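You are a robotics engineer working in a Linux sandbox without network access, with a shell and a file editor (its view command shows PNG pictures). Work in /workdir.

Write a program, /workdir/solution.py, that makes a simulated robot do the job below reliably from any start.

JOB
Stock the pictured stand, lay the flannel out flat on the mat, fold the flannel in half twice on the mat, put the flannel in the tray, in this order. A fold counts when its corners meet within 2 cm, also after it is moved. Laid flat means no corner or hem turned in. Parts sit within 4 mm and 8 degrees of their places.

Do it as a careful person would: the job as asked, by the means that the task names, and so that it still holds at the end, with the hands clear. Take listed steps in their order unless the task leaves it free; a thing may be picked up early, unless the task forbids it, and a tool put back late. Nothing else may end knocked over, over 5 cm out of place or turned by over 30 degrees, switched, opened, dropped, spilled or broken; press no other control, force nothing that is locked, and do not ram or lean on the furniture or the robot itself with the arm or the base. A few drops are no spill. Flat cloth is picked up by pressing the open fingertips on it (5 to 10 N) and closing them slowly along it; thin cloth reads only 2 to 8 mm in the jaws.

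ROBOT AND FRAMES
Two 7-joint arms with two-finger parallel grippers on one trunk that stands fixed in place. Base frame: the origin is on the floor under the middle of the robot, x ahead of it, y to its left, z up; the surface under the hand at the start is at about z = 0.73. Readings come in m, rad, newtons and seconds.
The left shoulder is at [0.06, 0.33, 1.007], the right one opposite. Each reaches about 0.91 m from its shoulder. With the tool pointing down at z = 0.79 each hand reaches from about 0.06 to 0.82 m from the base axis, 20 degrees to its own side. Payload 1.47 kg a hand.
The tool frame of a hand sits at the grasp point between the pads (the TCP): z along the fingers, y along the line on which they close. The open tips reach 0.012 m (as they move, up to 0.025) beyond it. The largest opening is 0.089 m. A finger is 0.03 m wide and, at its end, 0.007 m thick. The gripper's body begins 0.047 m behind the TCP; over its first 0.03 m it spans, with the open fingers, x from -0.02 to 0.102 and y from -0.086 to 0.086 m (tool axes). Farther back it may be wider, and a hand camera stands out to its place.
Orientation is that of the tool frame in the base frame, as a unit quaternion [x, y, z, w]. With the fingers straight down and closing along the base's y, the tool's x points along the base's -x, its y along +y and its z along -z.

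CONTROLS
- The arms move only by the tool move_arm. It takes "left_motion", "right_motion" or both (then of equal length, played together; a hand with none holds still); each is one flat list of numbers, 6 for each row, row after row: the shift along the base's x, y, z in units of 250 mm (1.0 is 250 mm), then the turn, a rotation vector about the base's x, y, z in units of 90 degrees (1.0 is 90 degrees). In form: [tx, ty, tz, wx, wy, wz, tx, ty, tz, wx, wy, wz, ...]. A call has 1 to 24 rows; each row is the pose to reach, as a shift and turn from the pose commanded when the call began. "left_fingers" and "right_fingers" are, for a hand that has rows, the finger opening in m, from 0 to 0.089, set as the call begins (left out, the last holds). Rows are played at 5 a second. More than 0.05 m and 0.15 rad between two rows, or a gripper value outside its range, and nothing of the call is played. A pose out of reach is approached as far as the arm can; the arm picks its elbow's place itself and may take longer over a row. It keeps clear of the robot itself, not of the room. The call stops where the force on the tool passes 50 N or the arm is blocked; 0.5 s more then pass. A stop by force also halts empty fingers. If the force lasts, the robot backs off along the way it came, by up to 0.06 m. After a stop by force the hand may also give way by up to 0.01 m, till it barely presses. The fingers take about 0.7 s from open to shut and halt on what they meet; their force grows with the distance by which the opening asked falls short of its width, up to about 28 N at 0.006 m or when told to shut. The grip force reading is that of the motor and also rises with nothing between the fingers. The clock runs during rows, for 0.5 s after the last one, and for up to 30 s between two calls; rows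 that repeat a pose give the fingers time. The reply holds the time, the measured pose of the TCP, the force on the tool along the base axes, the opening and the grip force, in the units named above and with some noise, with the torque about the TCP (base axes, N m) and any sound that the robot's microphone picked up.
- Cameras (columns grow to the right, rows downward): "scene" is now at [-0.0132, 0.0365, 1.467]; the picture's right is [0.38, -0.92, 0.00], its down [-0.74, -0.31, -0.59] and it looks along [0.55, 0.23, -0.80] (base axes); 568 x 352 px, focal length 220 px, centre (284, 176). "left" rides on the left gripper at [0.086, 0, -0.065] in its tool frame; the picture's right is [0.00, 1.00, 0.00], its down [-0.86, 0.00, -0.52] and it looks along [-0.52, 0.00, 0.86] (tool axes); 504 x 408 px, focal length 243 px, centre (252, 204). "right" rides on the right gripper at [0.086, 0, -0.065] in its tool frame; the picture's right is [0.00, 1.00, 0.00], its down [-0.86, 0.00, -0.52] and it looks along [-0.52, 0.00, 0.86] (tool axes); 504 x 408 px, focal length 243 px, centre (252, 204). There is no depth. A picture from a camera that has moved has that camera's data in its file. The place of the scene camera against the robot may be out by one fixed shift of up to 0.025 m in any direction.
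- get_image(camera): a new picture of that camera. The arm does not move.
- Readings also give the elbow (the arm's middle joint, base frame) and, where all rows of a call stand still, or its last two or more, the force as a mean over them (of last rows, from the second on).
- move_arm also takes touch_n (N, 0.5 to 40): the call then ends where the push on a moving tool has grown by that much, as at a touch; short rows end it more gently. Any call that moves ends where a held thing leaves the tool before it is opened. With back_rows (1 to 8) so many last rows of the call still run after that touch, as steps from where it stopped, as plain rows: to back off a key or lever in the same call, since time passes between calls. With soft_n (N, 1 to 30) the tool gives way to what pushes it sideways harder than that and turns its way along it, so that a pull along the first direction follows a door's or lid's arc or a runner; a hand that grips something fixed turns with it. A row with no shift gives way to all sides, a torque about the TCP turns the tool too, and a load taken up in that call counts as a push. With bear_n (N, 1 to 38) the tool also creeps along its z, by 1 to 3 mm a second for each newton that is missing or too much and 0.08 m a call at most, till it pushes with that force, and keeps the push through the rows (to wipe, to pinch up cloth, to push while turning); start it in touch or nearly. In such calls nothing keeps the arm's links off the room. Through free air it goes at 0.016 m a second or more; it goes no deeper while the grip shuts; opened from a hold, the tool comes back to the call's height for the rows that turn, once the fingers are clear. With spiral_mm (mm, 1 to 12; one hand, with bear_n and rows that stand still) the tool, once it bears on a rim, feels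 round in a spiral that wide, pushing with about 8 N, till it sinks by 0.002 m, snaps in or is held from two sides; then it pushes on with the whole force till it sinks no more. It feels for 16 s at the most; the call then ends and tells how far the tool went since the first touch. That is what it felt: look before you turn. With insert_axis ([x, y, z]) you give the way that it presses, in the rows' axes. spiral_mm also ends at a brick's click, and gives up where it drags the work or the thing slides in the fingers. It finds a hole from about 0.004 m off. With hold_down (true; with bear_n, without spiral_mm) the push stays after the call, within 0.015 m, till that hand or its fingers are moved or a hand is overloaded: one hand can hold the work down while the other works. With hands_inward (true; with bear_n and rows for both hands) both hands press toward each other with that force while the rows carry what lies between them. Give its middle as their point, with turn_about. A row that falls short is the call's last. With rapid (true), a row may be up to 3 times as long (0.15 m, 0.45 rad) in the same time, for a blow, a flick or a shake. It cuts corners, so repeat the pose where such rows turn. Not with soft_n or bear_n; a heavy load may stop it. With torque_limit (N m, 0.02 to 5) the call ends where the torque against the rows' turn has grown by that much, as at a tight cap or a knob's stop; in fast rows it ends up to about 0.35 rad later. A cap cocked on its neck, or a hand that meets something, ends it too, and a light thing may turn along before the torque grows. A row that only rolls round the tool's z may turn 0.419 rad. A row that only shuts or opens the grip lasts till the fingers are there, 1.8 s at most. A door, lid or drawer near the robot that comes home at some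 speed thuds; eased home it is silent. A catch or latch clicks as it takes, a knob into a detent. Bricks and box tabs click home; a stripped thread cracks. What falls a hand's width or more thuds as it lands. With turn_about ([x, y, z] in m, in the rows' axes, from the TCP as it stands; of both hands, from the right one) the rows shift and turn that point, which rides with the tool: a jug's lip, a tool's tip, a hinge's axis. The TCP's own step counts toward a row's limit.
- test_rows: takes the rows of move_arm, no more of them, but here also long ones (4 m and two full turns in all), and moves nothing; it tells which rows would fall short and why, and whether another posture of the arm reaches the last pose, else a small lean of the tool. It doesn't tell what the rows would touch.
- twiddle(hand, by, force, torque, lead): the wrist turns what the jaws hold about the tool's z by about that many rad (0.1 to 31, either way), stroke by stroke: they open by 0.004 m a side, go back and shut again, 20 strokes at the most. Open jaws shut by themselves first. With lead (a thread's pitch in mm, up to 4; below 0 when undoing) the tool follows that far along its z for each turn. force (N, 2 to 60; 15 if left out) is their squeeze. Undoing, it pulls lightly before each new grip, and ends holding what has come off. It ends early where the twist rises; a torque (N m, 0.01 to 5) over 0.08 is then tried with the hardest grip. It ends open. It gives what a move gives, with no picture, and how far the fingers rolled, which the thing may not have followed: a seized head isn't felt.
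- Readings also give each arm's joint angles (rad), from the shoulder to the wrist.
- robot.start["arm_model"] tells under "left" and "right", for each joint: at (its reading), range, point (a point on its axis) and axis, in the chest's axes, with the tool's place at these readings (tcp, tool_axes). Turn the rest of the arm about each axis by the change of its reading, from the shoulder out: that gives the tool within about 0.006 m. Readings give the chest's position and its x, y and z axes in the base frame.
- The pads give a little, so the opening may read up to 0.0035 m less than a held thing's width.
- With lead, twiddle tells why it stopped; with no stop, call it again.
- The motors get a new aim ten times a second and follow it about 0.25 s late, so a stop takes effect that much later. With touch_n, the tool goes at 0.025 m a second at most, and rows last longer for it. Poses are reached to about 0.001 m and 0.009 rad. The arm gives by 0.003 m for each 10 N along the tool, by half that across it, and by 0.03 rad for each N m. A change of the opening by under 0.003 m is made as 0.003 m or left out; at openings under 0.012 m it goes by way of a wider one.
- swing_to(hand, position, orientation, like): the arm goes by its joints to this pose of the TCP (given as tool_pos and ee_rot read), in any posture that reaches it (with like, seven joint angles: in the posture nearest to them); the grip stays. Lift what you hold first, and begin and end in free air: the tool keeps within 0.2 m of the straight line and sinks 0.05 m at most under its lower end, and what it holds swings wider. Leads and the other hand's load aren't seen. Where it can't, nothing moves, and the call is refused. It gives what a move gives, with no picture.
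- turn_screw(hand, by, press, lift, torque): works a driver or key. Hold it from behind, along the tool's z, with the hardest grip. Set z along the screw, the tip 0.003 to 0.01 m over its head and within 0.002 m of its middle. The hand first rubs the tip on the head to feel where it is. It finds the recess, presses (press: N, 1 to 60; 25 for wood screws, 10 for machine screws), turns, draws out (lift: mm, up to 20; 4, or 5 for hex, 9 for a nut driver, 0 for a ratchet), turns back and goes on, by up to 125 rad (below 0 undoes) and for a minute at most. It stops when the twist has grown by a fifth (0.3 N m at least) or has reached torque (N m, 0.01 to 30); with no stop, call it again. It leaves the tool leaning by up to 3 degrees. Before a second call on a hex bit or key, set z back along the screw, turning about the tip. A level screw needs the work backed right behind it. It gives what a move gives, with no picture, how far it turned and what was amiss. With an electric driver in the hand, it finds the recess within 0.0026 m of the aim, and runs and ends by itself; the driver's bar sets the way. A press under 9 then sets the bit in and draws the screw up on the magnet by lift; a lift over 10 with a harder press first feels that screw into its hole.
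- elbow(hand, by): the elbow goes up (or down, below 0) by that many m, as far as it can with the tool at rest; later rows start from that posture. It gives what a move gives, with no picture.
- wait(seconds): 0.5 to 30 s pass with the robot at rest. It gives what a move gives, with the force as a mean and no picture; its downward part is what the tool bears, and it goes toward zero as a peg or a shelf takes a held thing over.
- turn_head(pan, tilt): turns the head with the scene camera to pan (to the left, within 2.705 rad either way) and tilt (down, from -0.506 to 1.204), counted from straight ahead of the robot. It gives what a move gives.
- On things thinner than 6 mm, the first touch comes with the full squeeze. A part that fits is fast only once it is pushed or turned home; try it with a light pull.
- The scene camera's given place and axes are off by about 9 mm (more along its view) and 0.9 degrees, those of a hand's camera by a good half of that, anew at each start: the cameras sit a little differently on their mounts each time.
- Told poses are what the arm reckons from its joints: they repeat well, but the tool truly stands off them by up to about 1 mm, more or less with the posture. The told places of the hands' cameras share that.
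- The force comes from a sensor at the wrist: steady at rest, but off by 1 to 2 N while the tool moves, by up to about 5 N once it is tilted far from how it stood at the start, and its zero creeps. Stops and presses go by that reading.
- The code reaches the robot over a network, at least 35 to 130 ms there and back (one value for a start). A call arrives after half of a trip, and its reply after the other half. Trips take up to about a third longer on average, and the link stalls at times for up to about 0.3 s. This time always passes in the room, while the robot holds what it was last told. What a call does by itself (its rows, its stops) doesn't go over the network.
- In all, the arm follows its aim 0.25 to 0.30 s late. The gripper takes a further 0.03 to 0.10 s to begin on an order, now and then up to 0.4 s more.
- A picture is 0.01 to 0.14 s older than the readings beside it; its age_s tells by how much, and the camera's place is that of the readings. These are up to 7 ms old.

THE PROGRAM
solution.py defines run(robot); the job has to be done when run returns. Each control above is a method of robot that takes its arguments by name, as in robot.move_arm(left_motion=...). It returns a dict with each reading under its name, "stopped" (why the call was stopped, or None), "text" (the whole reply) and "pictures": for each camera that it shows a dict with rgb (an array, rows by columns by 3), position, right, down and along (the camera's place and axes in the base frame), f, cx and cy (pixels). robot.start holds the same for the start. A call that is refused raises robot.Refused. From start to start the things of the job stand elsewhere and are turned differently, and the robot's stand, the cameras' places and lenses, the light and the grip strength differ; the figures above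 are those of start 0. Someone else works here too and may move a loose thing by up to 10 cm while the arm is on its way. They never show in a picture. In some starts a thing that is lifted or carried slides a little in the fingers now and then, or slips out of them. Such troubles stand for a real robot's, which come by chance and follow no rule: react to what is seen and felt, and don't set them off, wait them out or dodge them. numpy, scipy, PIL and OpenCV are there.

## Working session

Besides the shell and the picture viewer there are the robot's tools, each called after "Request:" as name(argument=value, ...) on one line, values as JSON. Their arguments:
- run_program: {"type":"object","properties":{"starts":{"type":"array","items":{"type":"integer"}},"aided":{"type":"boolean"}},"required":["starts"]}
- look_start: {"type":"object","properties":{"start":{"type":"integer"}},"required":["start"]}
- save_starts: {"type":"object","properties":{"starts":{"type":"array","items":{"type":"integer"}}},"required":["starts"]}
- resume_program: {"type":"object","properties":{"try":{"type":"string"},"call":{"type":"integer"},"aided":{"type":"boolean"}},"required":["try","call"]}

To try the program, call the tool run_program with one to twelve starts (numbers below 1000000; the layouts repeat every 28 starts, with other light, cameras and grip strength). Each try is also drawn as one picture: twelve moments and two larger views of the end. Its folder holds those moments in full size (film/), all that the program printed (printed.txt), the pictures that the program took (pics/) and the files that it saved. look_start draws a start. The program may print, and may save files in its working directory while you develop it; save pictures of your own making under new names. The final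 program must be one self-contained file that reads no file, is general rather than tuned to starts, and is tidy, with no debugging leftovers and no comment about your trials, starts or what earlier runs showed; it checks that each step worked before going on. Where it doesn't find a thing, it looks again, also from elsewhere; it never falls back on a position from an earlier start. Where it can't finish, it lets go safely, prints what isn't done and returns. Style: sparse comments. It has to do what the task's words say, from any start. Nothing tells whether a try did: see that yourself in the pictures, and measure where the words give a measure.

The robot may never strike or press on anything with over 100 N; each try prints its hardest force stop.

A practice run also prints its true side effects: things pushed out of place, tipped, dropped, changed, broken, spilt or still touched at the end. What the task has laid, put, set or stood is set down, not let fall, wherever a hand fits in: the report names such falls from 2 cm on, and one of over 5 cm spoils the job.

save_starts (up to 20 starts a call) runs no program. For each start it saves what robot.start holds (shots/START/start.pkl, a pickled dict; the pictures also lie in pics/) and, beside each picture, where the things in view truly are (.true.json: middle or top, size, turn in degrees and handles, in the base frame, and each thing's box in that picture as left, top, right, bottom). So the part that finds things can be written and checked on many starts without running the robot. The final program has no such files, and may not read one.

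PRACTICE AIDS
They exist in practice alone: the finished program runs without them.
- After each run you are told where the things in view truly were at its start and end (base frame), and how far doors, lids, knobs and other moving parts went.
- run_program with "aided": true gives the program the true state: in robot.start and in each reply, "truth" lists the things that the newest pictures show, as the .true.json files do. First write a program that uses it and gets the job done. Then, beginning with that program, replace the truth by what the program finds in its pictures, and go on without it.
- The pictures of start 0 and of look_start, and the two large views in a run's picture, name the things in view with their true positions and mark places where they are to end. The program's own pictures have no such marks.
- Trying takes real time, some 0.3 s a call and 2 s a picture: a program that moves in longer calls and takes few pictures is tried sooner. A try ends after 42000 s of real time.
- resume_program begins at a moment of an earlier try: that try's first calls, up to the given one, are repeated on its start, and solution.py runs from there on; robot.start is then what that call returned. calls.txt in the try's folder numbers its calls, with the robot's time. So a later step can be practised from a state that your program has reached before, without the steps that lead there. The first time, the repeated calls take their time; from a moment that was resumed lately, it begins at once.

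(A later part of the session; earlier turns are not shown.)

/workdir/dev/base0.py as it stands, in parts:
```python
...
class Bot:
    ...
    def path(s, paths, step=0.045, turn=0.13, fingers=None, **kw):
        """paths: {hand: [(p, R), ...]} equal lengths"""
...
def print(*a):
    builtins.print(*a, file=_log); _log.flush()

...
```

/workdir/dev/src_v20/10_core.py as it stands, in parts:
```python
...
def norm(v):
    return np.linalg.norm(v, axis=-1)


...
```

Request:
run_program(starts=[700,701,702,703,704,705,706,707,708,709,710,711], aided=false)

```text
start 700: the program ran to its end; ended at 628 s after 408 calls; force stops 0; side effects: none; picture: runs/088_start700/film.png
truly, at the start (base frame, m): polishing stand middle [0.632, 0.645, 0.751], turned -30.0 degrees; wax tin middle [0.445, 0.584, 0.756], turned -62.0 degrees; buffing block middle [0.362, 0.487, 0.756], turned -48.0 degrees; rouge bar middle [0.512, 0.53, 0.767], turned 122.0 degrees; wax tin lid middle [0.323, 0.665, 0.745], turned 9.0 degrees; flannel middle [0.484, 0.218, 0.748], its own corners [[0.351, 0.205, 0.731], [0.416, 0.176, 0.731], [0.568, 0.163, 0.731], [0.491, 0.354, 0.731]], 30% lying open; mat top [0.5, 0.245, 0.73], turned -90.0 degrees; cloth tray top [0.451, -0.131, 0.734], turned -93.0 degrees; tray middle [0.451, -0.131, 0.741], turned -93.0 degrees; polishing board middle [0.478, 0.598, 0.735], turned -93.0 degrees
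truly, at the end (base frame, m): polishing stand middle [0.561, 0.645, 0.751], turned -31.0 degrees; buffing block middle [0.569, 0.641, 0.767], turned -31.0 degrees; rouge bar middle [0.62, 0.611, 0.775], turned 149.0 degrees; wax tin lid middle [0.512, 0.673, 0.779], turned 9.0 degrees; flannel middle [0.442, -0.135, 0.738], its own corners [[0.516, -0.223, 0.736], [0.519, -0.218, 0.742], [0.519, -0.214, 0.744], [0.507, -0.221, 0.735]], 26% lying open; mat top [0.5, 0.245, 0.73], turned -90.0 degrees; cloth tray top [0.451, -0.131, 0.734], turned -93.0 degrees; tray middle [0.451, -0.131, 0.741], turned -93.0 degrees; polishing board middle [0.478, 0.598, 0.735], turned -93.0 degrees

start 701: the program ran to its end; ended at 2902 s after 1744 calls; force stops 0; side effects: cloth tray was pushed out of place; cloth tray was dropped, not set down; picture: runs/088_start701/film.png
truly, at the start (base frame, m): polishing stand middle [0.599, 0.567, 0.751], turned 71.0 degrees; wax tin middle [0.383, 0.609, 0.756], turned 141.0 degrees; buffing block middle [0.365, 0.518, 0.759], turned -33.0 degrees; rouge bar middle [0.282, 0.482, 0.767], turned 13.0 degrees; wax tin lid middle [0.297, 0.602, 0.745], turned -105.0 degrees; flannel middle [0.48, 0.206, 0.754], its own corners [[0.367, 0.249, 0.739], [0.41, 0.187, 0.731], [0.529, 0.117, 0.736], [0.544, 0.308, 0.732]], 19% lying open; mat top [0.45, 0.195, 0.73], turned -90.0 degrees; cloth tray top [0.414, -0.075, 0.734], turned -67.0 degrees; tray middle [0.414, -0.075, 0.741], turned -67.0 degrees; polishing board middle [0.428, 0.519, 0.735], turned -95.0 degrees
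truly, at the end (base frame, m): polishing stand middle [0.553, 0.526, 0.751], turned 70.0 degrees; wax tin middle [0.534, 0.474, 0.764], turned 153.0 degrees; buffing block middle [0.556, 0.535, 0.767], turned -109.0 degrees; rouge bar middle [0.575, 0.59, 0.775], turned 70.0 degrees; wax tin lid middle [0.534, 0.474, 0.779], turned -114.0 degrees; flannel middle [0.444, 0.209, 0.739], its own corners [[0.615, 0.367, 0.75], [0.599, 0.047, 0.737], [0.267, 0.055, 0.737], [0.293, 0.376, 0.738]], 94% lying open; mat top [0.45, 0.195, 0.73], turned -90.0 degrees; cloth tray top [0.528, 0.287, 0.739], turned -18.0 degrees; polishing board middle [0.428, 0.519, 0.735], turned -95.0 degrees; tray middle [0.528, 0.287, 0.746], turned -18.0 degrees
The flannel is not folded and in the tray: it could not fold the flannel once.

start 702: the program ran to its end; ended at 750 s after 463 calls; force stops 0; side effects: none; picture: runs/088_start702/film.png
truly, at the start (base frame, m): polishing stand middle [0.592, 0.573, 0.751], turned -136.0 degrees; wax tin middle [0.395, 0.549, 0.756], turned -3.0 degrees; buffing block middle [0.389, 0.421, 0.756], turned -62.0 degrees; rouge bar middle [0.267, 0.687, 0.741], turned 6.0 degrees; wax tin lid middle [0.273, 0.497, 0.745], turned 4.0 degrees; flannel middle [0.453, 0.226, 0.751], its own corners [[0.32, 0.219, 0.733], [0.379, 0.179, 0.731], [0.519, 0.161, 0.731], [0.471, 0.356, 0.731]], 28% lying open; mat top [0.45, 0.195, 0.73], turned -90.0 degrees; cloth tray top [0.437, -0.099, 0.734], turned -80.0 degrees; tray middle [0.437, -0.099, 0.741], turned -80.0 degrees; polishing board middle [0.428, 0.541, 0.735], turned -89.0 degrees
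truly, at the end (base frame, m): polishing stand middle [0.527, 0.561, 0.751], turned -126.0 degrees; wax tin middle [0.56, 0.607, 0.764], turned 15.0 degrees; buffing block middle [0.523, 0.554, 0.767], turned -126.0 degrees; rouge bar middle [0.488, 0.506, 0.775], turned 54.0 degrees; wax tin lid middle [0.56, 0.607, 0.779], turned -3.0 degrees; flannel middle [0.427, -0.144, 0.738], its own corners [[0.51, -0.222, 0.739], [0.505, -0.219, 0.735], [0.507, -0.223, 0.741], [0.507, -0.217, 0.741]], 26% lying open; mat top [0.45, 0.195, 0.73], turned -90.0 degrees; cloth tray top [0.433, -0.139, 0.734], turned -89.0 degrees; polishing board middle [0.428, 0.541, 0.735], turned -89.0 degrees; tray middle [0.433, -0.139, 0.741], turned -89.0 degrees

start 703: the program ran to its end; ended at 1309 s after 743 calls; force stops 0; side effects: none; picture: runs/088_start703/film.png
truly, at the start (base frame, m): polishing stand middle [0.585, 0.549, 0.751], turned 44.0 degrees; wax tin middle [0.429, 0.473, 0.756], turned -113.0 degrees; buffing block middle [0.282, 0.49, 0.759], turned 106.0 degrees; rouge bar middle [0.247, 0.432, 0.757], turned 57.0 degrees; wax tin lid middle [0.31, 0.637, 0.745], turned 153.0 degrees; flannel middle [0.464, 0.219, 0.754], its own corners [[0.339, 0.212, 0.735], [0.4, 0.179, 0.731], [0.556, 0.175, 0.731], [0.456, 0.347, 0.731]], 21% lying open; mat top [0.45, 0.195, 0.73], turned -90.0 degrees; cloth tray top [0.372, -0.139, 0.734], turned -96.0 degrees; tray middle [0.372, -0.139, 0.741], turned -96.0 degrees; leaflet middle [0.692, 0.118, 0.863], turned -96.0 degrees; polishing board middle [0.441, 0.546, 0.735], turned -87.0 degrees
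truly, at the end (base frame, m): polishing stand middle [0.551, 0.571, 0.751], turned 67.0 degrees; wax tin middle [0.529, 0.52, 0.764], turned -85.0 degrees; buffing block middle [0.555, 0.58, 0.767], turned 67.0 degrees; rouge bar middle [0.578, 0.634, 0.775], turned 67.0 degrees; wax tin lid middle [0.529, 0.52, 0.779], turned 160.0 degrees; flannel middle [0.373, -0.143, 0.737], its own corners [[0.442, -0.221, 0.756], [0.456, -0.217, 0.738], [0.459, -0.218, 0.74], [0.446, -0.195, 0.739]], 26% lying open; mat top [0.45, 0.195, 0.73], turned -90.0 degrees; cloth tray top [0.372, -0.147, 0.734], turned -93.0 degrees; tray middle [0.372, -0.147, 0.741], turned -93.0 degrees; polishing board middle [0.442, 0.546, 0.735], turned -87.0 degrees

start 704: the program ran to its end; ended at 1095 s after 673 calls; force stops 0; side effects: none; picture: runs/088_start704/film.png
truly, at the start (base frame, m): polishing stand middle [0.652, 0.615, 0.75], turned -10.0 degrees; wax tin middle [0.503, 0.517, 0.756], turned 178.0 degrees; buffing block middle [0.394, 0.469, 0.754], turned 103.0 degrees; rouge bar middle [0.299, 0.497, 0.757], turned 88.0 degrees; wax tin lid middle [0.302, 0.628, 0.743], turned -114.0 degrees; flannel middle [0.486, 0.227, 0.749], its own corners [[0.355, 0.25, 0.731], [0.403, 0.199, 0.731], [0.561, 0.151, 0.731], [0.536, 0.344, 0.732]], 27% lying open; mat top [0.5, 0.245, 0.73], turned -90.0 degrees; cloth tray top [0.496, -0.038, 0.734], turned -96.0 degrees; tray middle [0.496, -0.038, 0.741], turned -96.0 degrees; polishing board middle [0.475, 0.595, 0.735], turned -89.0 degrees
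truly, at the end (base frame, m): polishing stand middle [0.556, 0.617, 0.751], turned -9.0 degrees; wax tin middle [0.5, 0.626, 0.764], turned -177.0 degrees; buffing block middle [0.566, 0.616, 0.767], turned 170.0 degrees; rouge bar middle [0.624, 0.607, 0.775], turned 80.0 degrees; wax tin lid middle [0.5, 0.626, 0.779], turned -111.0 degrees; flannel middle [0.494, -0.074, 0.738], its own corners [[0.583, -0.147, 0.737], [0.578, -0.137, 0.749], [0.568, -0.154, 0.752], [0.583, -0.141, 0.735]], 27% lying open; mat top [0.5, 0.245, 0.73], turned -90.0 degrees; cloth tray top [0.495, -0.076, 0.734], turned -90.0 degrees; polishing board middle [0.476, 0.595, 0.735], turned -89.0 degrees; tray middle [0.495, -0.076, 0.741], turned -90.0 degrees

start 705: the program ran to its end; ended at 1968 s after 1223 calls; force stops 0; side effects: none; picture: runs/088_start705/film.png
truly, at the start (base frame, m): polishing stand middle [0.535, 0.43, 0.751], turned -170.0 degrees; wax tin middle [0.579, 0.63, 0.756], turned -79.0 degrees; buffing block middle [0.313, 0.527, 0.759], turned -60.0 degrees; rouge bar middle [0.378, 0.465, 0.767], turned 94.0 degrees; wax tin lid middle [0.324, 0.616, 0.745], turned 105.0 degrees; flannel middle [0.459, 0.189, 0.75], its own corners [[0.328, 0.223, 0.74], [0.369, 0.171, 0.731], [0.485, 0.108, 0.731], [0.504, 0.307, 0.731]], 28% lying open; mat top [0.45, 0.195, 0.73], turned -90.0 degrees; cloth tray top [0.404, -0.158, 0.734], turned -117.0 degrees; tray middle [0.404, -0.158, 0.741], turned -117.0 degrees; polishing board middle [0.444, 0.544, 0.735], turned -96.0 degrees
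truly, at the end (base frame, m): polishing stand middle [0.517, 0.467, 0.751], turned 179.0 degrees; buffing block middle [0.509, 0.466, 0.767], turned -1.0 degrees; rouge bar middle [0.45, 0.468, 0.775], turned 89.0 degrees; wax tin lid middle [0.572, 0.466, 0.779], turned 104.0 degrees; flannel middle [0.411, -0.182, 0.738], its own corners [[0.457, -0.288, 0.737], [0.463, -0.279, 0.737], [0.445, -0.286, 0.738], [0.455, -0.283, 0.735]], 26% lying open; mat top [0.45, 0.195, 0.73], turned -90.0 degrees; cloth tray top [0.409, -0.179, 0.734], turned -114.0 degrees; tray middle [0.409, -0.179, 0.741], turned -114.0 degrees; polishing board middle [0.445, 0.544, 0.735], turned -96.0 degrees

start 706: the program ran to its end; ended at 726 s after 462 calls; force stops 0; side effects: none; picture: runs/088_start706/film.png
truly, at the start (base frame, m): polishing stand middle [0.565, 0.591, 0.751], turned 142.0 degrees; wax tin middle [0.28, 0.513, 0.756], turned 150.0 degrees; buffing block middle [0.259, 0.671, 0.753], turned 108.0 degrees; rouge bar middle [0.494, 0.421, 0.757], turned 19.0 degrees; wax tin lid middle [0.391, 0.469, 0.745], turned 96.0 degrees; flannel middle [0.454, 0.212, 0.752], its own corners [[0.323, 0.209, 0.735], [0.383, 0.177, 0.731], [0.542, 0.162, 0.731], [0.477, 0.338, 0.732]], 20% lying open; mat top [0.45, 0.195, 0.73], turned -90.0 degrees; cloth tray top [0.416, -0.117, 0.734], turned -98.0 degrees; tray middle [0.416, -0.117, 0.741], turned -98.0 degrees; polishing board middle [0.431, 0.544, 0.735], turned -91.0 degrees
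truly, at the end (base frame, m): polishing stand middle [0.532, 0.561, 0.751], turned 120.0 degrees; buffing block middle [0.528, 0.568, 0.767], turned 119.0 degrees; rouge bar middle [0.498, 0.619, 0.775], turned 30.0 degrees; wax tin lid middle [0.559, 0.512, 0.779], turned 96.0 degrees; flannel middle [0.411, -0.143, 0.738], its own corners [[0.489, -0.223, 0.739], [0.487, -0.226, 0.735], [0.486, -0.227, 0.743], [0.491, -0.217, 0.741]], 27% lying open; mat top [0.45, 0.195, 0.73], turned -90.0 degrees; cloth tray top [0.414, -0.145, 0.734], turned -91.0 degrees; polishing board middle [0.431, 0.544, 0.735], turned -91.0 degrees; tray middle [0.414, -0.145, 0.741], turned -91.0 degrees

start 707: the program ran to its end; ended at 2247 s after 1299 calls; force stops 0; side effects: none; picture: runs/088_start707/film.png
truly, at the start (base frame, m): polishing stand middle [0.51, 0.739, 0.751], turned 68.0 degrees; wax tin middle [0.3, 0.522, 0.753], turned -128.0 degrees; buffing block middle [0.368, 0.649, 0.759], turned 68.0 degrees; rouge bar middle [0.317, 0.787, 0.741], turned -180.0 degrees; wax tin lid middle [0.258, 0.658, 0.745], turned -88.0 degrees; flannel middle [0.499, 0.251, 0.748], its own corners [[0.364, 0.293, 0.731], [0.414, 0.239, 0.731], [0.568, 0.157, 0.731], [0.56, 0.377, 0.731]], 32% lying open; mat top [0.45, 0.295, 0.73], turned -90.0 degrees; cloth tray top [0.398, -0.06, 0.734], turned -72.0 degrees; tray middle [0.398, -0.06, 0.741], turned -72.0 degrees; polishing board middle [0.425, 0.64, 0.735], turned -90.0 degrees
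truly, at the end (base frame, m): polishing stand middle [0.515, 0.657, 0.751], turned 68.0 degrees; wax tin middle [0.494, 0.604, 0.764], turned -131.0 degrees; buffing block middle [0.519, 0.666, 0.767], turned 68.0 degrees; wax tin lid middle [0.494, 0.604, 0.779], turned -94.0 degrees; flannel middle [0.391, -0.062, 0.738], its own corners [[0.473, -0.142, 0.736], [0.479, -0.129, 0.738], [0.461, -0.136, 0.742], [0.481, -0.134, 0.735]], 26% lying open; mat top [0.45, 0.295, 0.73], turned -90.0 degrees; cloth tray top [0.397, -0.058, 0.734], turned -83.0 degrees; tray middle [0.397, -0.058, 0.741], turned -83.0 degrees; polishing board middle [0.425, 0.64, 0.735], turned -90.0 degrees
The flannel is folded and in the tray, but its corners may not meet closely enough.

start 708: the program ran to its end; ended at 937 s after 572 calls; force stops 0; side effects: none; picture: runs/088_start708/film.png
truly, at the start (base frame, m): polishing stand middle [0.594, 0.54, 0.751], turned 161.0 degrees; wax tin middle [0.401, 0.611, 0.756], turned 171.0 degrees; buffing block middle [0.494, 0.675, 0.759], turned -61.0 degrees; rouge bar middle [0.456, 0.588, 0.767], turned 164.0 degrees; wax tin lid middle [0.368, 0.471, 0.742], turned -12.0 degrees; flannel middle [0.471, 0.216, 0.753], its own corners [[0.352, 0.258, 0.746], [0.387, 0.207, 0.731], [0.538, 0.13, 0.731], [0.542, 0.331, 0.733]], 21% lying open; mat top [0.45, 0.245, 0.73], turned -90.0 degrees; cloth tray top [0.461, -0.056, 0.734], turned -122.0 degrees; tray middle [0.461, -0.056, 0.741], turned -122.0 degrees; polishing board middle [0.425, 0.59, 0.735], turned -90.0 degrees; leaflet middle [0.812, 0.207, 0.863], turned -97.0 degrees
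truly, at the end (base frame, m): polishing stand middle [0.506, 0.52, 0.751], turned -176.0 degrees; buffing block middle [0.498, 0.52, 0.767], turned 3.0 degrees; rouge bar middle [0.439, 0.516, 0.775], turned -176.0 degrees; wax tin lid middle [0.561, 0.523, 0.779], turned -7.0 degrees; flannel middle [0.457, -0.098, 0.738], its own corners [[0.524, -0.188, 0.739], [0.527, -0.183, 0.739], [0.526, -0.186, 0.748], [0.519, -0.188, 0.735]], 26% lying open; mat top [0.45, 0.245, 0.73], turned -90.0 degrees; cloth tray top [0.461, -0.095, 0.734], turned -99.0 degrees; polishing board middle [0.425, 0.59, 0.735], turned -90.0 degrees; tray middle [0.461, -0.095, 0.741], turned -99.0 degrees

start 709: the program ran to its end; ended at 1633 s after 972 calls; force stops 0; side effects: none; picture: runs/088_start709/film.png
truly, at the start (base frame, m): polishing stand middle [0.544, 0.441, 0.751], turned 112.0 degrees; wax tin middle [0.351, 0.54, 0.756], turned 143.0 degrees; buffing block middle [0.469, 0.633, 0.759], turned -161.0 degrees; rouge bar middle [0.32, 0.615, 0.767], turned -33.0 degrees; wax tin lid middle [0.261, 0.484, 0.743], turned 64.0 degrees; flannel middle [0.437, 0.196, 0.755], its own corners [[0.329, 0.242, 0.745], [0.36, 0.18, 0.731], [0.507, 0.123, 0.731], [0.497, 0.309, 0.731]], 18% lying open; mat top [0.45, 0.195, 0.73], turned -90.0 degrees; cloth tray top [0.412, -0.164, 0.734], turned -92.0 degrees; polishing board middle [0.435, 0.534, 0.735], turned -86.0 degrees; tray middle [0.412, -0.164, 0.741], turned -92.0 degrees; leaflet middle [0.727, 0.088, 0.863], turned -75.0 degrees
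truly, at the end (base frame, m): polishing stand middle [0.518, 0.49, 0.751], turned 158.0 degrees; buffing block middle [0.51, 0.493, 0.767], turned 157.0 degrees; rouge bar middle [0.455, 0.515, 0.775], turned -22.0 degrees; wax tin lid middle [0.57, 0.468, 0.779], turned 68.0 degrees; flannel middle [0.406, -0.167, 0.738], its own corners [[0.484, -0.245, 0.744], [0.483, -0.248, 0.743], [0.48, -0.255, 0.737], [0.477, -0.251, 0.735]], 26% lying open; mat top [0.45, 0.195, 0.73], turned -90.0 degrees; cloth tray top [0.412, -0.164, 0.734], turned -92.0 degrees; polishing board middle [0.435, 0.534, 0.735], turned -86.0 degrees; tray middle [0.412, -0.164, 0.741], turned -92.0 degrees

start 710: the program ran to its end; ended at 1096 s after 677 calls; force stops 0; side effects: none; picture: runs/088_start710/film.png
truly, at the start (base frame, m): polishing stand middle [0.65, 0.664, 0.751], turned -51.0 degrees; wax tin middle [0.44, 0.584, 0.756], turned 99.0 degrees; buffing block middle [0.335, 0.614, 0.759], turned 164.0 degrees; rouge bar middle [0.5, 0.61, 0.767], turned 114.0 degrees; wax tin lid middle [0.339, 0.526, 0.741], turned 52.0 degrees; flannel middle [0.563, 0.304, 0.749], its own corners [[0.439, 0.368, 0.746], [0.483, 0.309, 0.731], [0.604, 0.194, 0.731], [0.647, 0.417, 0.731]], 30% lying open; mat top [0.5, 0.295, 0.73], turned -90.0 degrees; cloth tray top [0.469, -0.051, 0.734], turned -75.0 degrees; tray middle [0.469, -0.051, 0.741], turned -75.0 degrees; leaflet middle [0.801, 0.176, 0.863], turned -103.0 degrees
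truly, at the end (base frame, m): polishing stand middle [0.609, 0.656, 0.751], turned -62.0 degrees; buffing block middle [0.613, 0.648, 0.767], turned 118.0 degrees; rouge bar middle [0.641, 0.597, 0.775], turned 118.0 degrees; wax tin lid middle [0.583, 0.706, 0.779], turned 50.0 degrees; flannel middle [0.461, -0.052, 0.738], its own corners [[0.547, -0.127, 0.738], [0.547, -0.121, 0.742], [0.546, -0.124, 0.743], [0.542, -0.126, 0.735]], 26% lying open; mat top [0.5, 0.295, 0.73], turned -90.0 degrees; cloth tray top [0.466, -0.05, 0.734], turned -85.0 degrees; tray middle [0.466, -0.05, 0.741], turned -85.0 degrees; polishing board middle [0.487, 0.654, 0.735], turned -85.0 degrees

start 711: the program ran to its end; ended at 904 s after 573 calls; force stops 0; side effects: none; picture: runs/088_start711/film.png
truly, at the start (base frame, m): polishing stand middle [0.487, 0.754, 0.75], turned -57.0 degrees; wax tin middle [0.304, 0.59, 0.756], turned 176.0 degrees; buffing block middle [0.504, 0.589, 0.759], turned 116.0 degrees; rouge bar middle [0.262, 0.78, 0.741], turned 178.0 degrees; wax tin lid middle [0.326, 0.724, 0.745], turned 113.0 degrees; flannel middle [0.538, 0.325, 0.753], its own corners [[0.417, 0.348, 0.745], [0.469, 0.295, 0.731], [0.631, 0.265, 0.731], [0.558, 0.435, 0.735]], 19% lying open; mat top [0.45, 0.295, 0.73], turned -90.0 degrees; cloth tray top [0.47, 0.02, 0.734], turned -80.0 degrees; tray middle [0.47, 0.02, 0.741], turned -80.0 degrees
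truly, at the end (base frame, m): polishing stand middle [0.484, 0.71, 0.751], turned -11.0 degrees; wax tin lid middle [0.429, 0.721, 0.779], turned 116.0 degrees; flannel middle [0.465, -0.023, 0.738], its own corners [[0.54, -0.099, 0.747], [0.538, -0.105, 0.74], [0.537, -0.112, 0.74], [0.537, -0.106, 0.735]], 26% lying open; mat top [0.45, 0.295, 0.73], turned -90.0 degrees; cloth tray top [0.471, -0.017, 0.734], turned -90.0 degrees; polishing board middle [0.425, 0.641, 0.735], turned -90.0 degrees; tray middle [0.471, -0.017, 0.741], turned -90.0 degrees
```

```bash
cd /workdir; python3 - <<'EOF'
import numpy as np
C={700:[[0.516,-0.223,0.736],[0.519,-0.218,0.742],[0.519,-0.214,0.744],[0.507,-0.221,0.735]],
702:[[0.51,-0.222,0.739],[0.505,-0.219,0.735],[0.507,-0.223,0.741],[0.507,-0.217,0.741]],
703:[[0.442,-0.221,0.756],[0.456,-0.217,0.738],[0.459,-0.218,0.74],[0.446,-0.195,0.739]],
704:[[0.583,-0.147,0.737],[0.578,-0.137,0.749],[0.568,-0.154,0.752],[0.583,-0.141,0.735]],
705:[[0.457,-0.288,0.737],[0.463,-0.279,0.737],[0.445,-0.286,0.738],[0.455,-0.283,0.735]],
706:[[0.489,-0.223,0.739],[0.487,-0.226,0.735],[0.486,-0.227,0.743],[0.491,-0.217,0.741]],
707:[[0.473,-0.142,0.736],[0.479,-0.129,0.738],[0.461,-0.136,0.742],[0.481,-0.134,0.735]],
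708:[[0.524,-0.188,0.739],[0.527,-0.183,0.739],[0.526,-0.186,0.748],[0.519,-0.188,0.735]],
709:[[0.484,-0.245,0.744],[0.483,-0.248,0.743],[0.48,-0.255,0.737],[0.477,-0.251,0.735]],
710:[[0.547,-0.127,0.738],[0.547,-0.121,0.742],[0.546,-0.124,0.743],[0.542,-0.126,0.735]],
711:[[0.54,-0.099,0.747],[0.538,-0.105,0.74],[0.537,-0.112,0.74],[0.537,-0.106,0.735]]}
for k,c in C.items():
    c=np.array(c); d=c[:,None]-c[None]; print(k,'3D %.1f'%(1000*np.linalg.norm(d,axis=2).max()),'plan %.1f'%(1000*np.linalg.norm(d[...,:2],axis=2).max()))
EOF
ls runs/088_start701 | head; ls runs/088_start701/pics | wc -l; ls runs/088_start701/film; head -5 runs/088_start701/calls.txt; ls runs/088_start701/pics | tail -5
```

```text
700 3D 16.6 plan 13.9
702 3D 7.5 plan 6.0
703 3D 31.3 plan 26.4
704 3D 26.1 plan 19.8
705 3D 19.3 plan 19.3
706 3D 11.5 plan 11.2
707 3D 21.3 plan 20.1
708 3D 14.9 plan 9.4
709 3D 12.9 plan 10.8
710 3D 9.9 plan 7.1
711 3D 15.1 plan 13.3
calls.txt
film
film.png
pics
printed.txt
solution.py
414
00_0s.png
01_80s.png
02_134s.png
03_277s.png
04_531s.png
05_730s.png
06_1009s.png
07_1242s.png
08_1694s.png
09_2321s.png
10_2576s.png
11_2902s.png
1 0.8 s move_arm
2 2.7 s move_arm
3 2.8 s get_image
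4 2.9 s get_image
5 4.8 s move_arm
983_left.png
995_left.json
995_left.png
998_left.json
998_left.png
```

View /workdir/runs/088_start701/film.png

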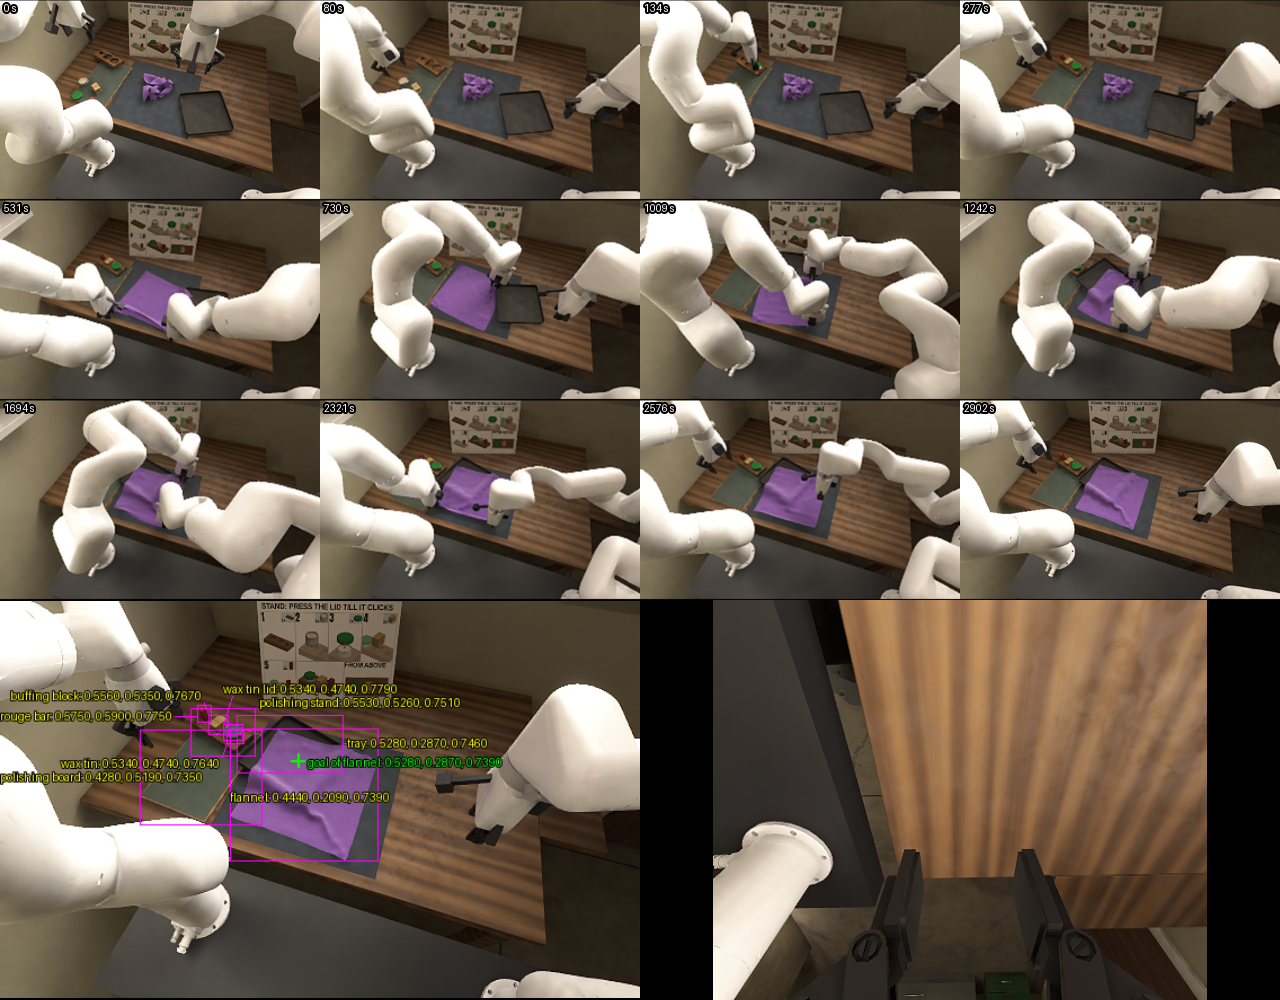

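```bash
cd /workdir; cat > dev/sheet701.py <<'EOF'
import sys,glob,re,os
from PIL import Image,ImageDraw
d=sys.argv[1]; t0,t1=float(sys.argv[2]),float(sys.argv[3])
T={int(l.split()[0]):float(l.split()[1]) for l in open(d+'/calls.txt')}
ps=sorted((int(os.path.basename(p).split('_')[0]),p) for p in glob.glob(d+'/pics/*.png'))
ps=[(n,p) for n,p in ps if t0<=T.get(n,0)<=t1]
W,H=252,204; cols=7; S=Image.new('RGB',(cols*W,(len(ps)+cols-1)//cols*H))
for k,(n,p) in enumerate(ps):
    im=Image.open(p).convert('RGB').resize((W,H)); ImageDraw.Draw(im).text((2,2),'%s %.0fs'%(os.path.basename(p)[:-4],T[n]),fill='yellow'); S.paste(im,(k%cols*W,k//cols*H))
S.save(sys.argv[4]); print(len(ps))
EOF
python3 dev/sheet701.py runs/088_start701 720 1015 /tmp/s701.png; cat src/45_room.py | grep -v dbg; sed -n 262,272p src/50_cloth.py
```

```text
13

# ---------------------------------------------------------------- making room on the mat

def footprint(thing):
    return thing.point(grid(np.linspace(-1, 1, 9), np.linspace(-1, 1, 9), [0]) * thing.shape.size / 2)


def shifted(thing, shift, turn):
    return Thing(thing.shape, thing.p + vec(shift, 0), turned(turn) * thing.rot)


def tray_heading(tray):
    """The one of the tray's two ways along which the wrists can lay the flannel in."""
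    return wrap(tray.yaw, -0.25, PI / 2)


class Clearer:
    """Slides the tray and the leaflet off the mat, by less than would put them out of place."""
    MOST_SHIFT = 0.042

    def __init__(self, bench):
        self.bench, self.rig = bench, bench.rig

    def find_tray(self):
        bench, place = self.bench, self.bench[TRAY].p
        for attempt in range(4):
            views = [bench.view_of("right", place, 0.33 + 0.03 * attempt, yaw - attempt, 0.15) for yaw in (-1.6, -0.5)[:1 + (attempt > 0)]]
            tray = find_level(TRAY, views, place, np.arange(0, PI / 2, 0.04))
            if tray.score > 0.4 and norm(tray.p - place) < 0.04:
                return bench.note(tray)
            place = tray.p if tray.score > 0.3 else place
        return bench[TRAY]

    def check_leaflet(self, goal):
        bench, front = self.bench, goal.point([-0.12, 0, 0])[:2]
        bench.park("right")
        leaflet = find_leaflet([bench.view_of("left", front + [0, y], 0.34, -PI / 2, 0.1) for y in (-0.08, 0.08)], goal)
        if leaflet.score > 0.2:
            bench.note(leaflet)

    def tray_goal(self, tray):
        """Where the tray is least in the way and well turned; None if it is good enough where it is."""
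        def cost(place):
            hull = footprint(place)
            crowding = max(0, self.bench[MAT].inset(hull).max()) + max(0, 0.01 - self.bench[LEAFLET].distance(hull).min())
            return crowding + 0.2 * max(0, abs(tray_heading(place) + 0.25) - 0.4)

        goals = [(shifted(tray, (0, -shift), turn), 0.1 * shift + 0.01 * abs(turn))
                 for shift, turn in grid(np.linspace(0, self.MOST_SHIFT, 5), np.linspace(-0.4, 0.4, 17))]
        goal = min(goals, key=lambda option: cost(option[0]) + option[1])[0]
        return goal if cost(goal) < cost(tray) - 0.012 else None

    def slide_tray(self, tray, goal):
        """Takes the tray by its rim and slides it. Returns whether it had hold of the rim."""
        rig, bench, options = self.rig, self.bench, []
        for side, flip in grid(np.arange(4) * PI / 2, (-PI / 2, PI / 2)):
            rim = vec(heading(side) * (TRAY.size[0] / 2 - 0.003), -0.001)
            yaw = wrap(tray.yaw + side + flip, azimuth("right", tray.point(rim)) - PI)
            poses = [Pose.by_point(place.point(rim), yaw + wrap(place.yaw - tray.yaw)) for place in (tray, goal)]
            if all(within_reach("right", pose) and bench.hand_room(pose, 0.04, 0, skip=[TRAY]) > 0 for pose in poses):
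                options.append((heading(tray.yaw + side) @ [0.3, 1] + 0.1 * abs(yaw - rig.aim["right"].yaw), poses))
        if not options:
            return False
        start, end = min(options, key=lambda option: option[0])[1]
        if not bench.travel("right", start.moved(0.04 * UP), fingers=0.035):
            return False
        seen, held = fit(tray, [rig.look("right")], (6, 4, 3, 2), LEVEL), False
        if seen.score > 0.3 and norm(bench.note(seen).p - tray.p) < 0.008 and rig.go("right", start, step=0.005, rest=1, touch_n=6):
            rig.stay("right", 2, fingers=0.014)
            rig.stay("right", 2, fingers=0)
            held = rig.gap("right") > 0.001
            if held and rig.go("right", end, step=0.004, rest=2, touch_n=15):
                bench.note(goal)
            rig.stay("right", 3, fingers=0.03)
        rig.go("right", rig.pose("right").moved(0.05 * UP), step=0.02, rest=1)
        return held

    def pusher(self, hand, start, end):
        """Poses before and after a push on the leaflet's front in which only the fingertips touch it."""
        bench, way = self.bench, heading(self.bench[LEAFLET].yaw)
        body = hand_points(0.0, 0.0)[hand_points(0.0, 0.0)[:, 2] < -0.03]
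        for lean, turn in sorted(grid((0.2, 0.35, 0.5), np.arange(-1.6, 1.7, 0.4)), key=lambda pair: pair[0] + 0.2 * abs(pair[1])):
            yaw = wrap(angle_of(way) + turn, azimuth(hand, start) - PI)
            tips = vec(way, 0) * (0.015 * abs(np.cos(turn)) + 0.007 * abs(np.sin(turn)))
            before, touching, after = (Pose.by_point(place - tips, yaw, lean * way) for place in (start - vec(0.02 * way, 0), start, end))
            if within_reach(hand, before) and within_reach(hand, after) and bench.room(touching.point(body)) > 0:
                return before, after
        return None

    def push_leaflet(self):
        """Pushes the leaflet back with the fingertips of both hands, low on its front; the end that juts out is pushed further."""
        rig, bench, leaflet = self.rig, self.bench, self.bench[LEAFLET]
        if bench[MAT].inset(footprint(leaflet)).max() < 0.003:
            return
        for lever in (0.18, 0.155, 0.13):
            turn = np.clip(-leaflet.yaw, -0.75 * lever, 0.75 * lever)
            goal = shifted(leaflet, 0.04 * heading(leaflet.yaw + turn / 2), turn)
            sides = (lever, -0.13) if turn < 0 else (0.13, -lever)
            pushes = {hand: self.pusher(hand, leaflet.point([-0.0855, side, -0.1025]), goal.point([-0.08, side, -0.1025]))
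                      for hand, side in zip(HANDS, sides)}
            if all(pushes.values()):
                break
        if all(pushes.values()) and all(bench.travel(hand, pushes[hand][0], fingers=0) for hand in HANDS):
            rig.move({hand: [pushes[hand][1]] for hand in HANDS}, step=0.004, rest=1, touch_n=18)
            rig.move({hand: [rig.aim[hand].moved([-0.03, 0, 0.08])] for hand in HANDS}, step=0.02)
            self.check_leaflet(goal)

    def run(self):
        self.bench.park("left")
        self.find_tray()
        for _ in range(3):
            tray = self.bench[TRAY]
            goal = self.tray_goal(tray)
            if goal is None:
                break
            slid = self.slide_tray(tray, goal)
            if slid or self.bench[TRAY] is tray:
                self.find_tray()
            if slid:
                break
        self.push_leaflet()

        self.touched = self.take_together([pair["left"]])
        return self.touched and self.take_layers(pair["left"], pair["right"])

    def carry(self, stops, way, step, rest=0, **options):
        """Takes the held cloth through stops. Returns whether all went well."""
        done = self.rig.move(self.routes(stops, way)[0], step=step, rest=rest, **options)
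        if not done and self.rig.bumped():
            self.bench.bumps += 1
        return self.holds() and (done or "touch_n" in options)

    def near_tray(self, places):
```

View /tmp/s701.png

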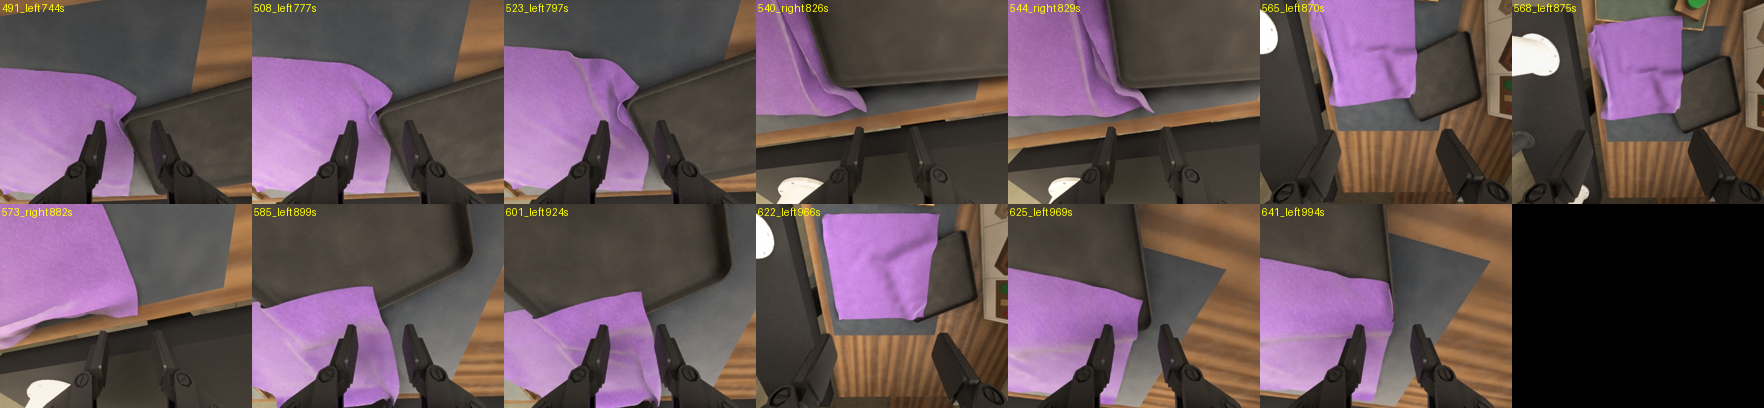

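```bash
cd /workdir; awk '$2>=720 && $2<=1015' runs/088_start701/calls.txt | grep get_image | wc -l; ls runs/088_start701/pics/*.png | sed 's/.*\///' | sort -n | tr '\n' ' '; echo; awk '$2>=720 && $2<=1015' runs/088_start701/calls.txt | grep get_image | tr '\n' ';'
```

```text
15
000_left.png 000_right.png 000_scene.png 003_left.png 004_right.png 006_left.png 007_right.png 010_left.png 011_right.png 013_left.png 014_right.png 017_left.png 018_right.png 023_left.png 027_left.png 030_left.png 042_left.png 046_left.png 049_left.png 065_left.png 069_left.png 072_left.png 076_left.png 079_left.png 089_left.png 096_left.png 101_left.png 104_left.png 108_left.png 111_left.png 121_left.png 127_left.png 134_left.png 143_left.png 147_left.png 150_left.png 159_left.png 166_left.png 172_left.png 175_left.png 178_left.png 182_left.png 191_left.png 197_left.png 202_left.png 205_left.png 208_left.png 214_right.png 217_right.png 227_right.png 232_left.png 238_right.png 251_left.png 277_left.png 280_left.png 283_left.png 300_right.png 323_left.png 329_right.png 347_right.png 363_right.png 366_right.png 379_left.png 407_left.png 412_right.png 424_left.png 445_left.png 448_left.png 468_left.png 471_left.png 474_left.png 491_left.png 508_left.png 523_left.png 540_right.png 544_right.png 565_left.png 568_left.png 573_right.png 585_left.png 601_left.png 622_left.png 625_left.png 641_left.png 655_right.png 676_left.png 679_left.png 684_right.png 697_left.png 724_left.png 729_right.png 741_left.png 764_left.png 767_left.png 772_right.png 783_left.png 806_left.png 811_right.png 822_left.png 838_left.png 859_left.png 862_left.png 867_right.png 879_left.png 899_left.png 904_right.png 916_left.png 936_left.png 939_left.png 942_left.png 958_left.png 971_left.png 983_left.png 995_left.png 998_left.png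 1009_right.png 1030_left.png 1035_right.png 1046_left.png 1062_left.png 1087_left.png 1093_right.png 1104_left.png 1125_left.png 1128_left.png 1132_left.png 1144_left.png 1145_right.png 1150_left.png 1153_left.png 1160_left.png 1161_right.png 1171_left.png 1175_left.png 1178_left.png 1190_right.png 1216_left.png 1221_right.png 1233_left.png 1253_left.png 1258_right.png 1269_left.png 1290_left.png 1295_right.png 1306_left.png 1326_left.png 1331_right.png 1343_left.png 1363_left.png 1366_left.png 1377_right.png 1397_left.png 1403_right.png 1414_left.png 1434_left.png 1437_left.png 1448_right.png 1469_left.png 1472_left.png 1483_right.png 1503_left.png 1506_left.png 1509_left.png 1520_right.png 1541_left.png 1544_left.png 1555_right.png 1575_left.png 1578_left.png 1582_left.png 1594_left.png 1595_right.png 1600_left.png 1603_left.png 1611_left.png 1612_right.png 1617_left.png 1620_left.png 1627_left.png 1628_right.png 1633_left.png 1636_left.png 1643_left.png 1644_right.png 1649_left.png 1652_left.png 1659_left.png 1660_right.png 1665_left.png 1668_left.png 1673_right.png 1684_left.png 1711_left.png 1716_right.png 1727_left.png 1747_left.png 1750_left.png 1755_right.png 1766_left.png 1769_left.png 1790_left.png 1793_left.png 1797_left.png 1809_left.png 1810_right.png 1815_left.png 1818_left.png 
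490 744.0 s get_image;494 746.7 s get_image;514 785.2 s get_image;517 787.1 s get_image;522 794.9 s get_image;533 813.8 s get_image;549 833.7 s get_image;569 875.4 s get_image;572 880.0 s get_image;588 900.5 s get_image;601 923.6 s get_image;621 966.1 s get_image;624 968.0 s get_image;629 975.2 s get_image;642 994.6 s get_image;
```

```bash
cd /workdir; cat > dev/sheetn.py <<'EOF'
import sys,glob,re,os
from PIL import Image,ImageDraw
d=sys.argv[1]; t0,t1=int(sys.argv[2]),int(sys.argv[3])
ps=sorted((int(os.path.basename(p).split('_')[0]),p) for p in glob.glob(d+'/pics/*.png'))
ps=[(n,p) for n,p in ps if t0<=n<=t1]
W,H=302,245; cols=6; S=Image.new('RGB',(cols*W,(len(ps)+cols-1)//cols*H))
for k,(n,p) in enumerate(ps):
    im=Image.open(p).convert('RGB').resize((W,H)); ImageDraw.Draw(im).text((2,2),os.path.basename(p)[:-4],fill='yellow'); S.paste(im,(k%cols*W,k//cols*H))
S.save(sys.argv[4]); print(len(ps))
EOF
python3 dev/sheetn.py runs/088_start701 214 568 /tmp/s701b.png; python3 dev/sheetn.py runs/088_start703 690 900 /tmp/s703.png; python3 dev/sheetn.py runs/088_start704 610 900 /tmp/s704.png
```

```text
31
13
15
```

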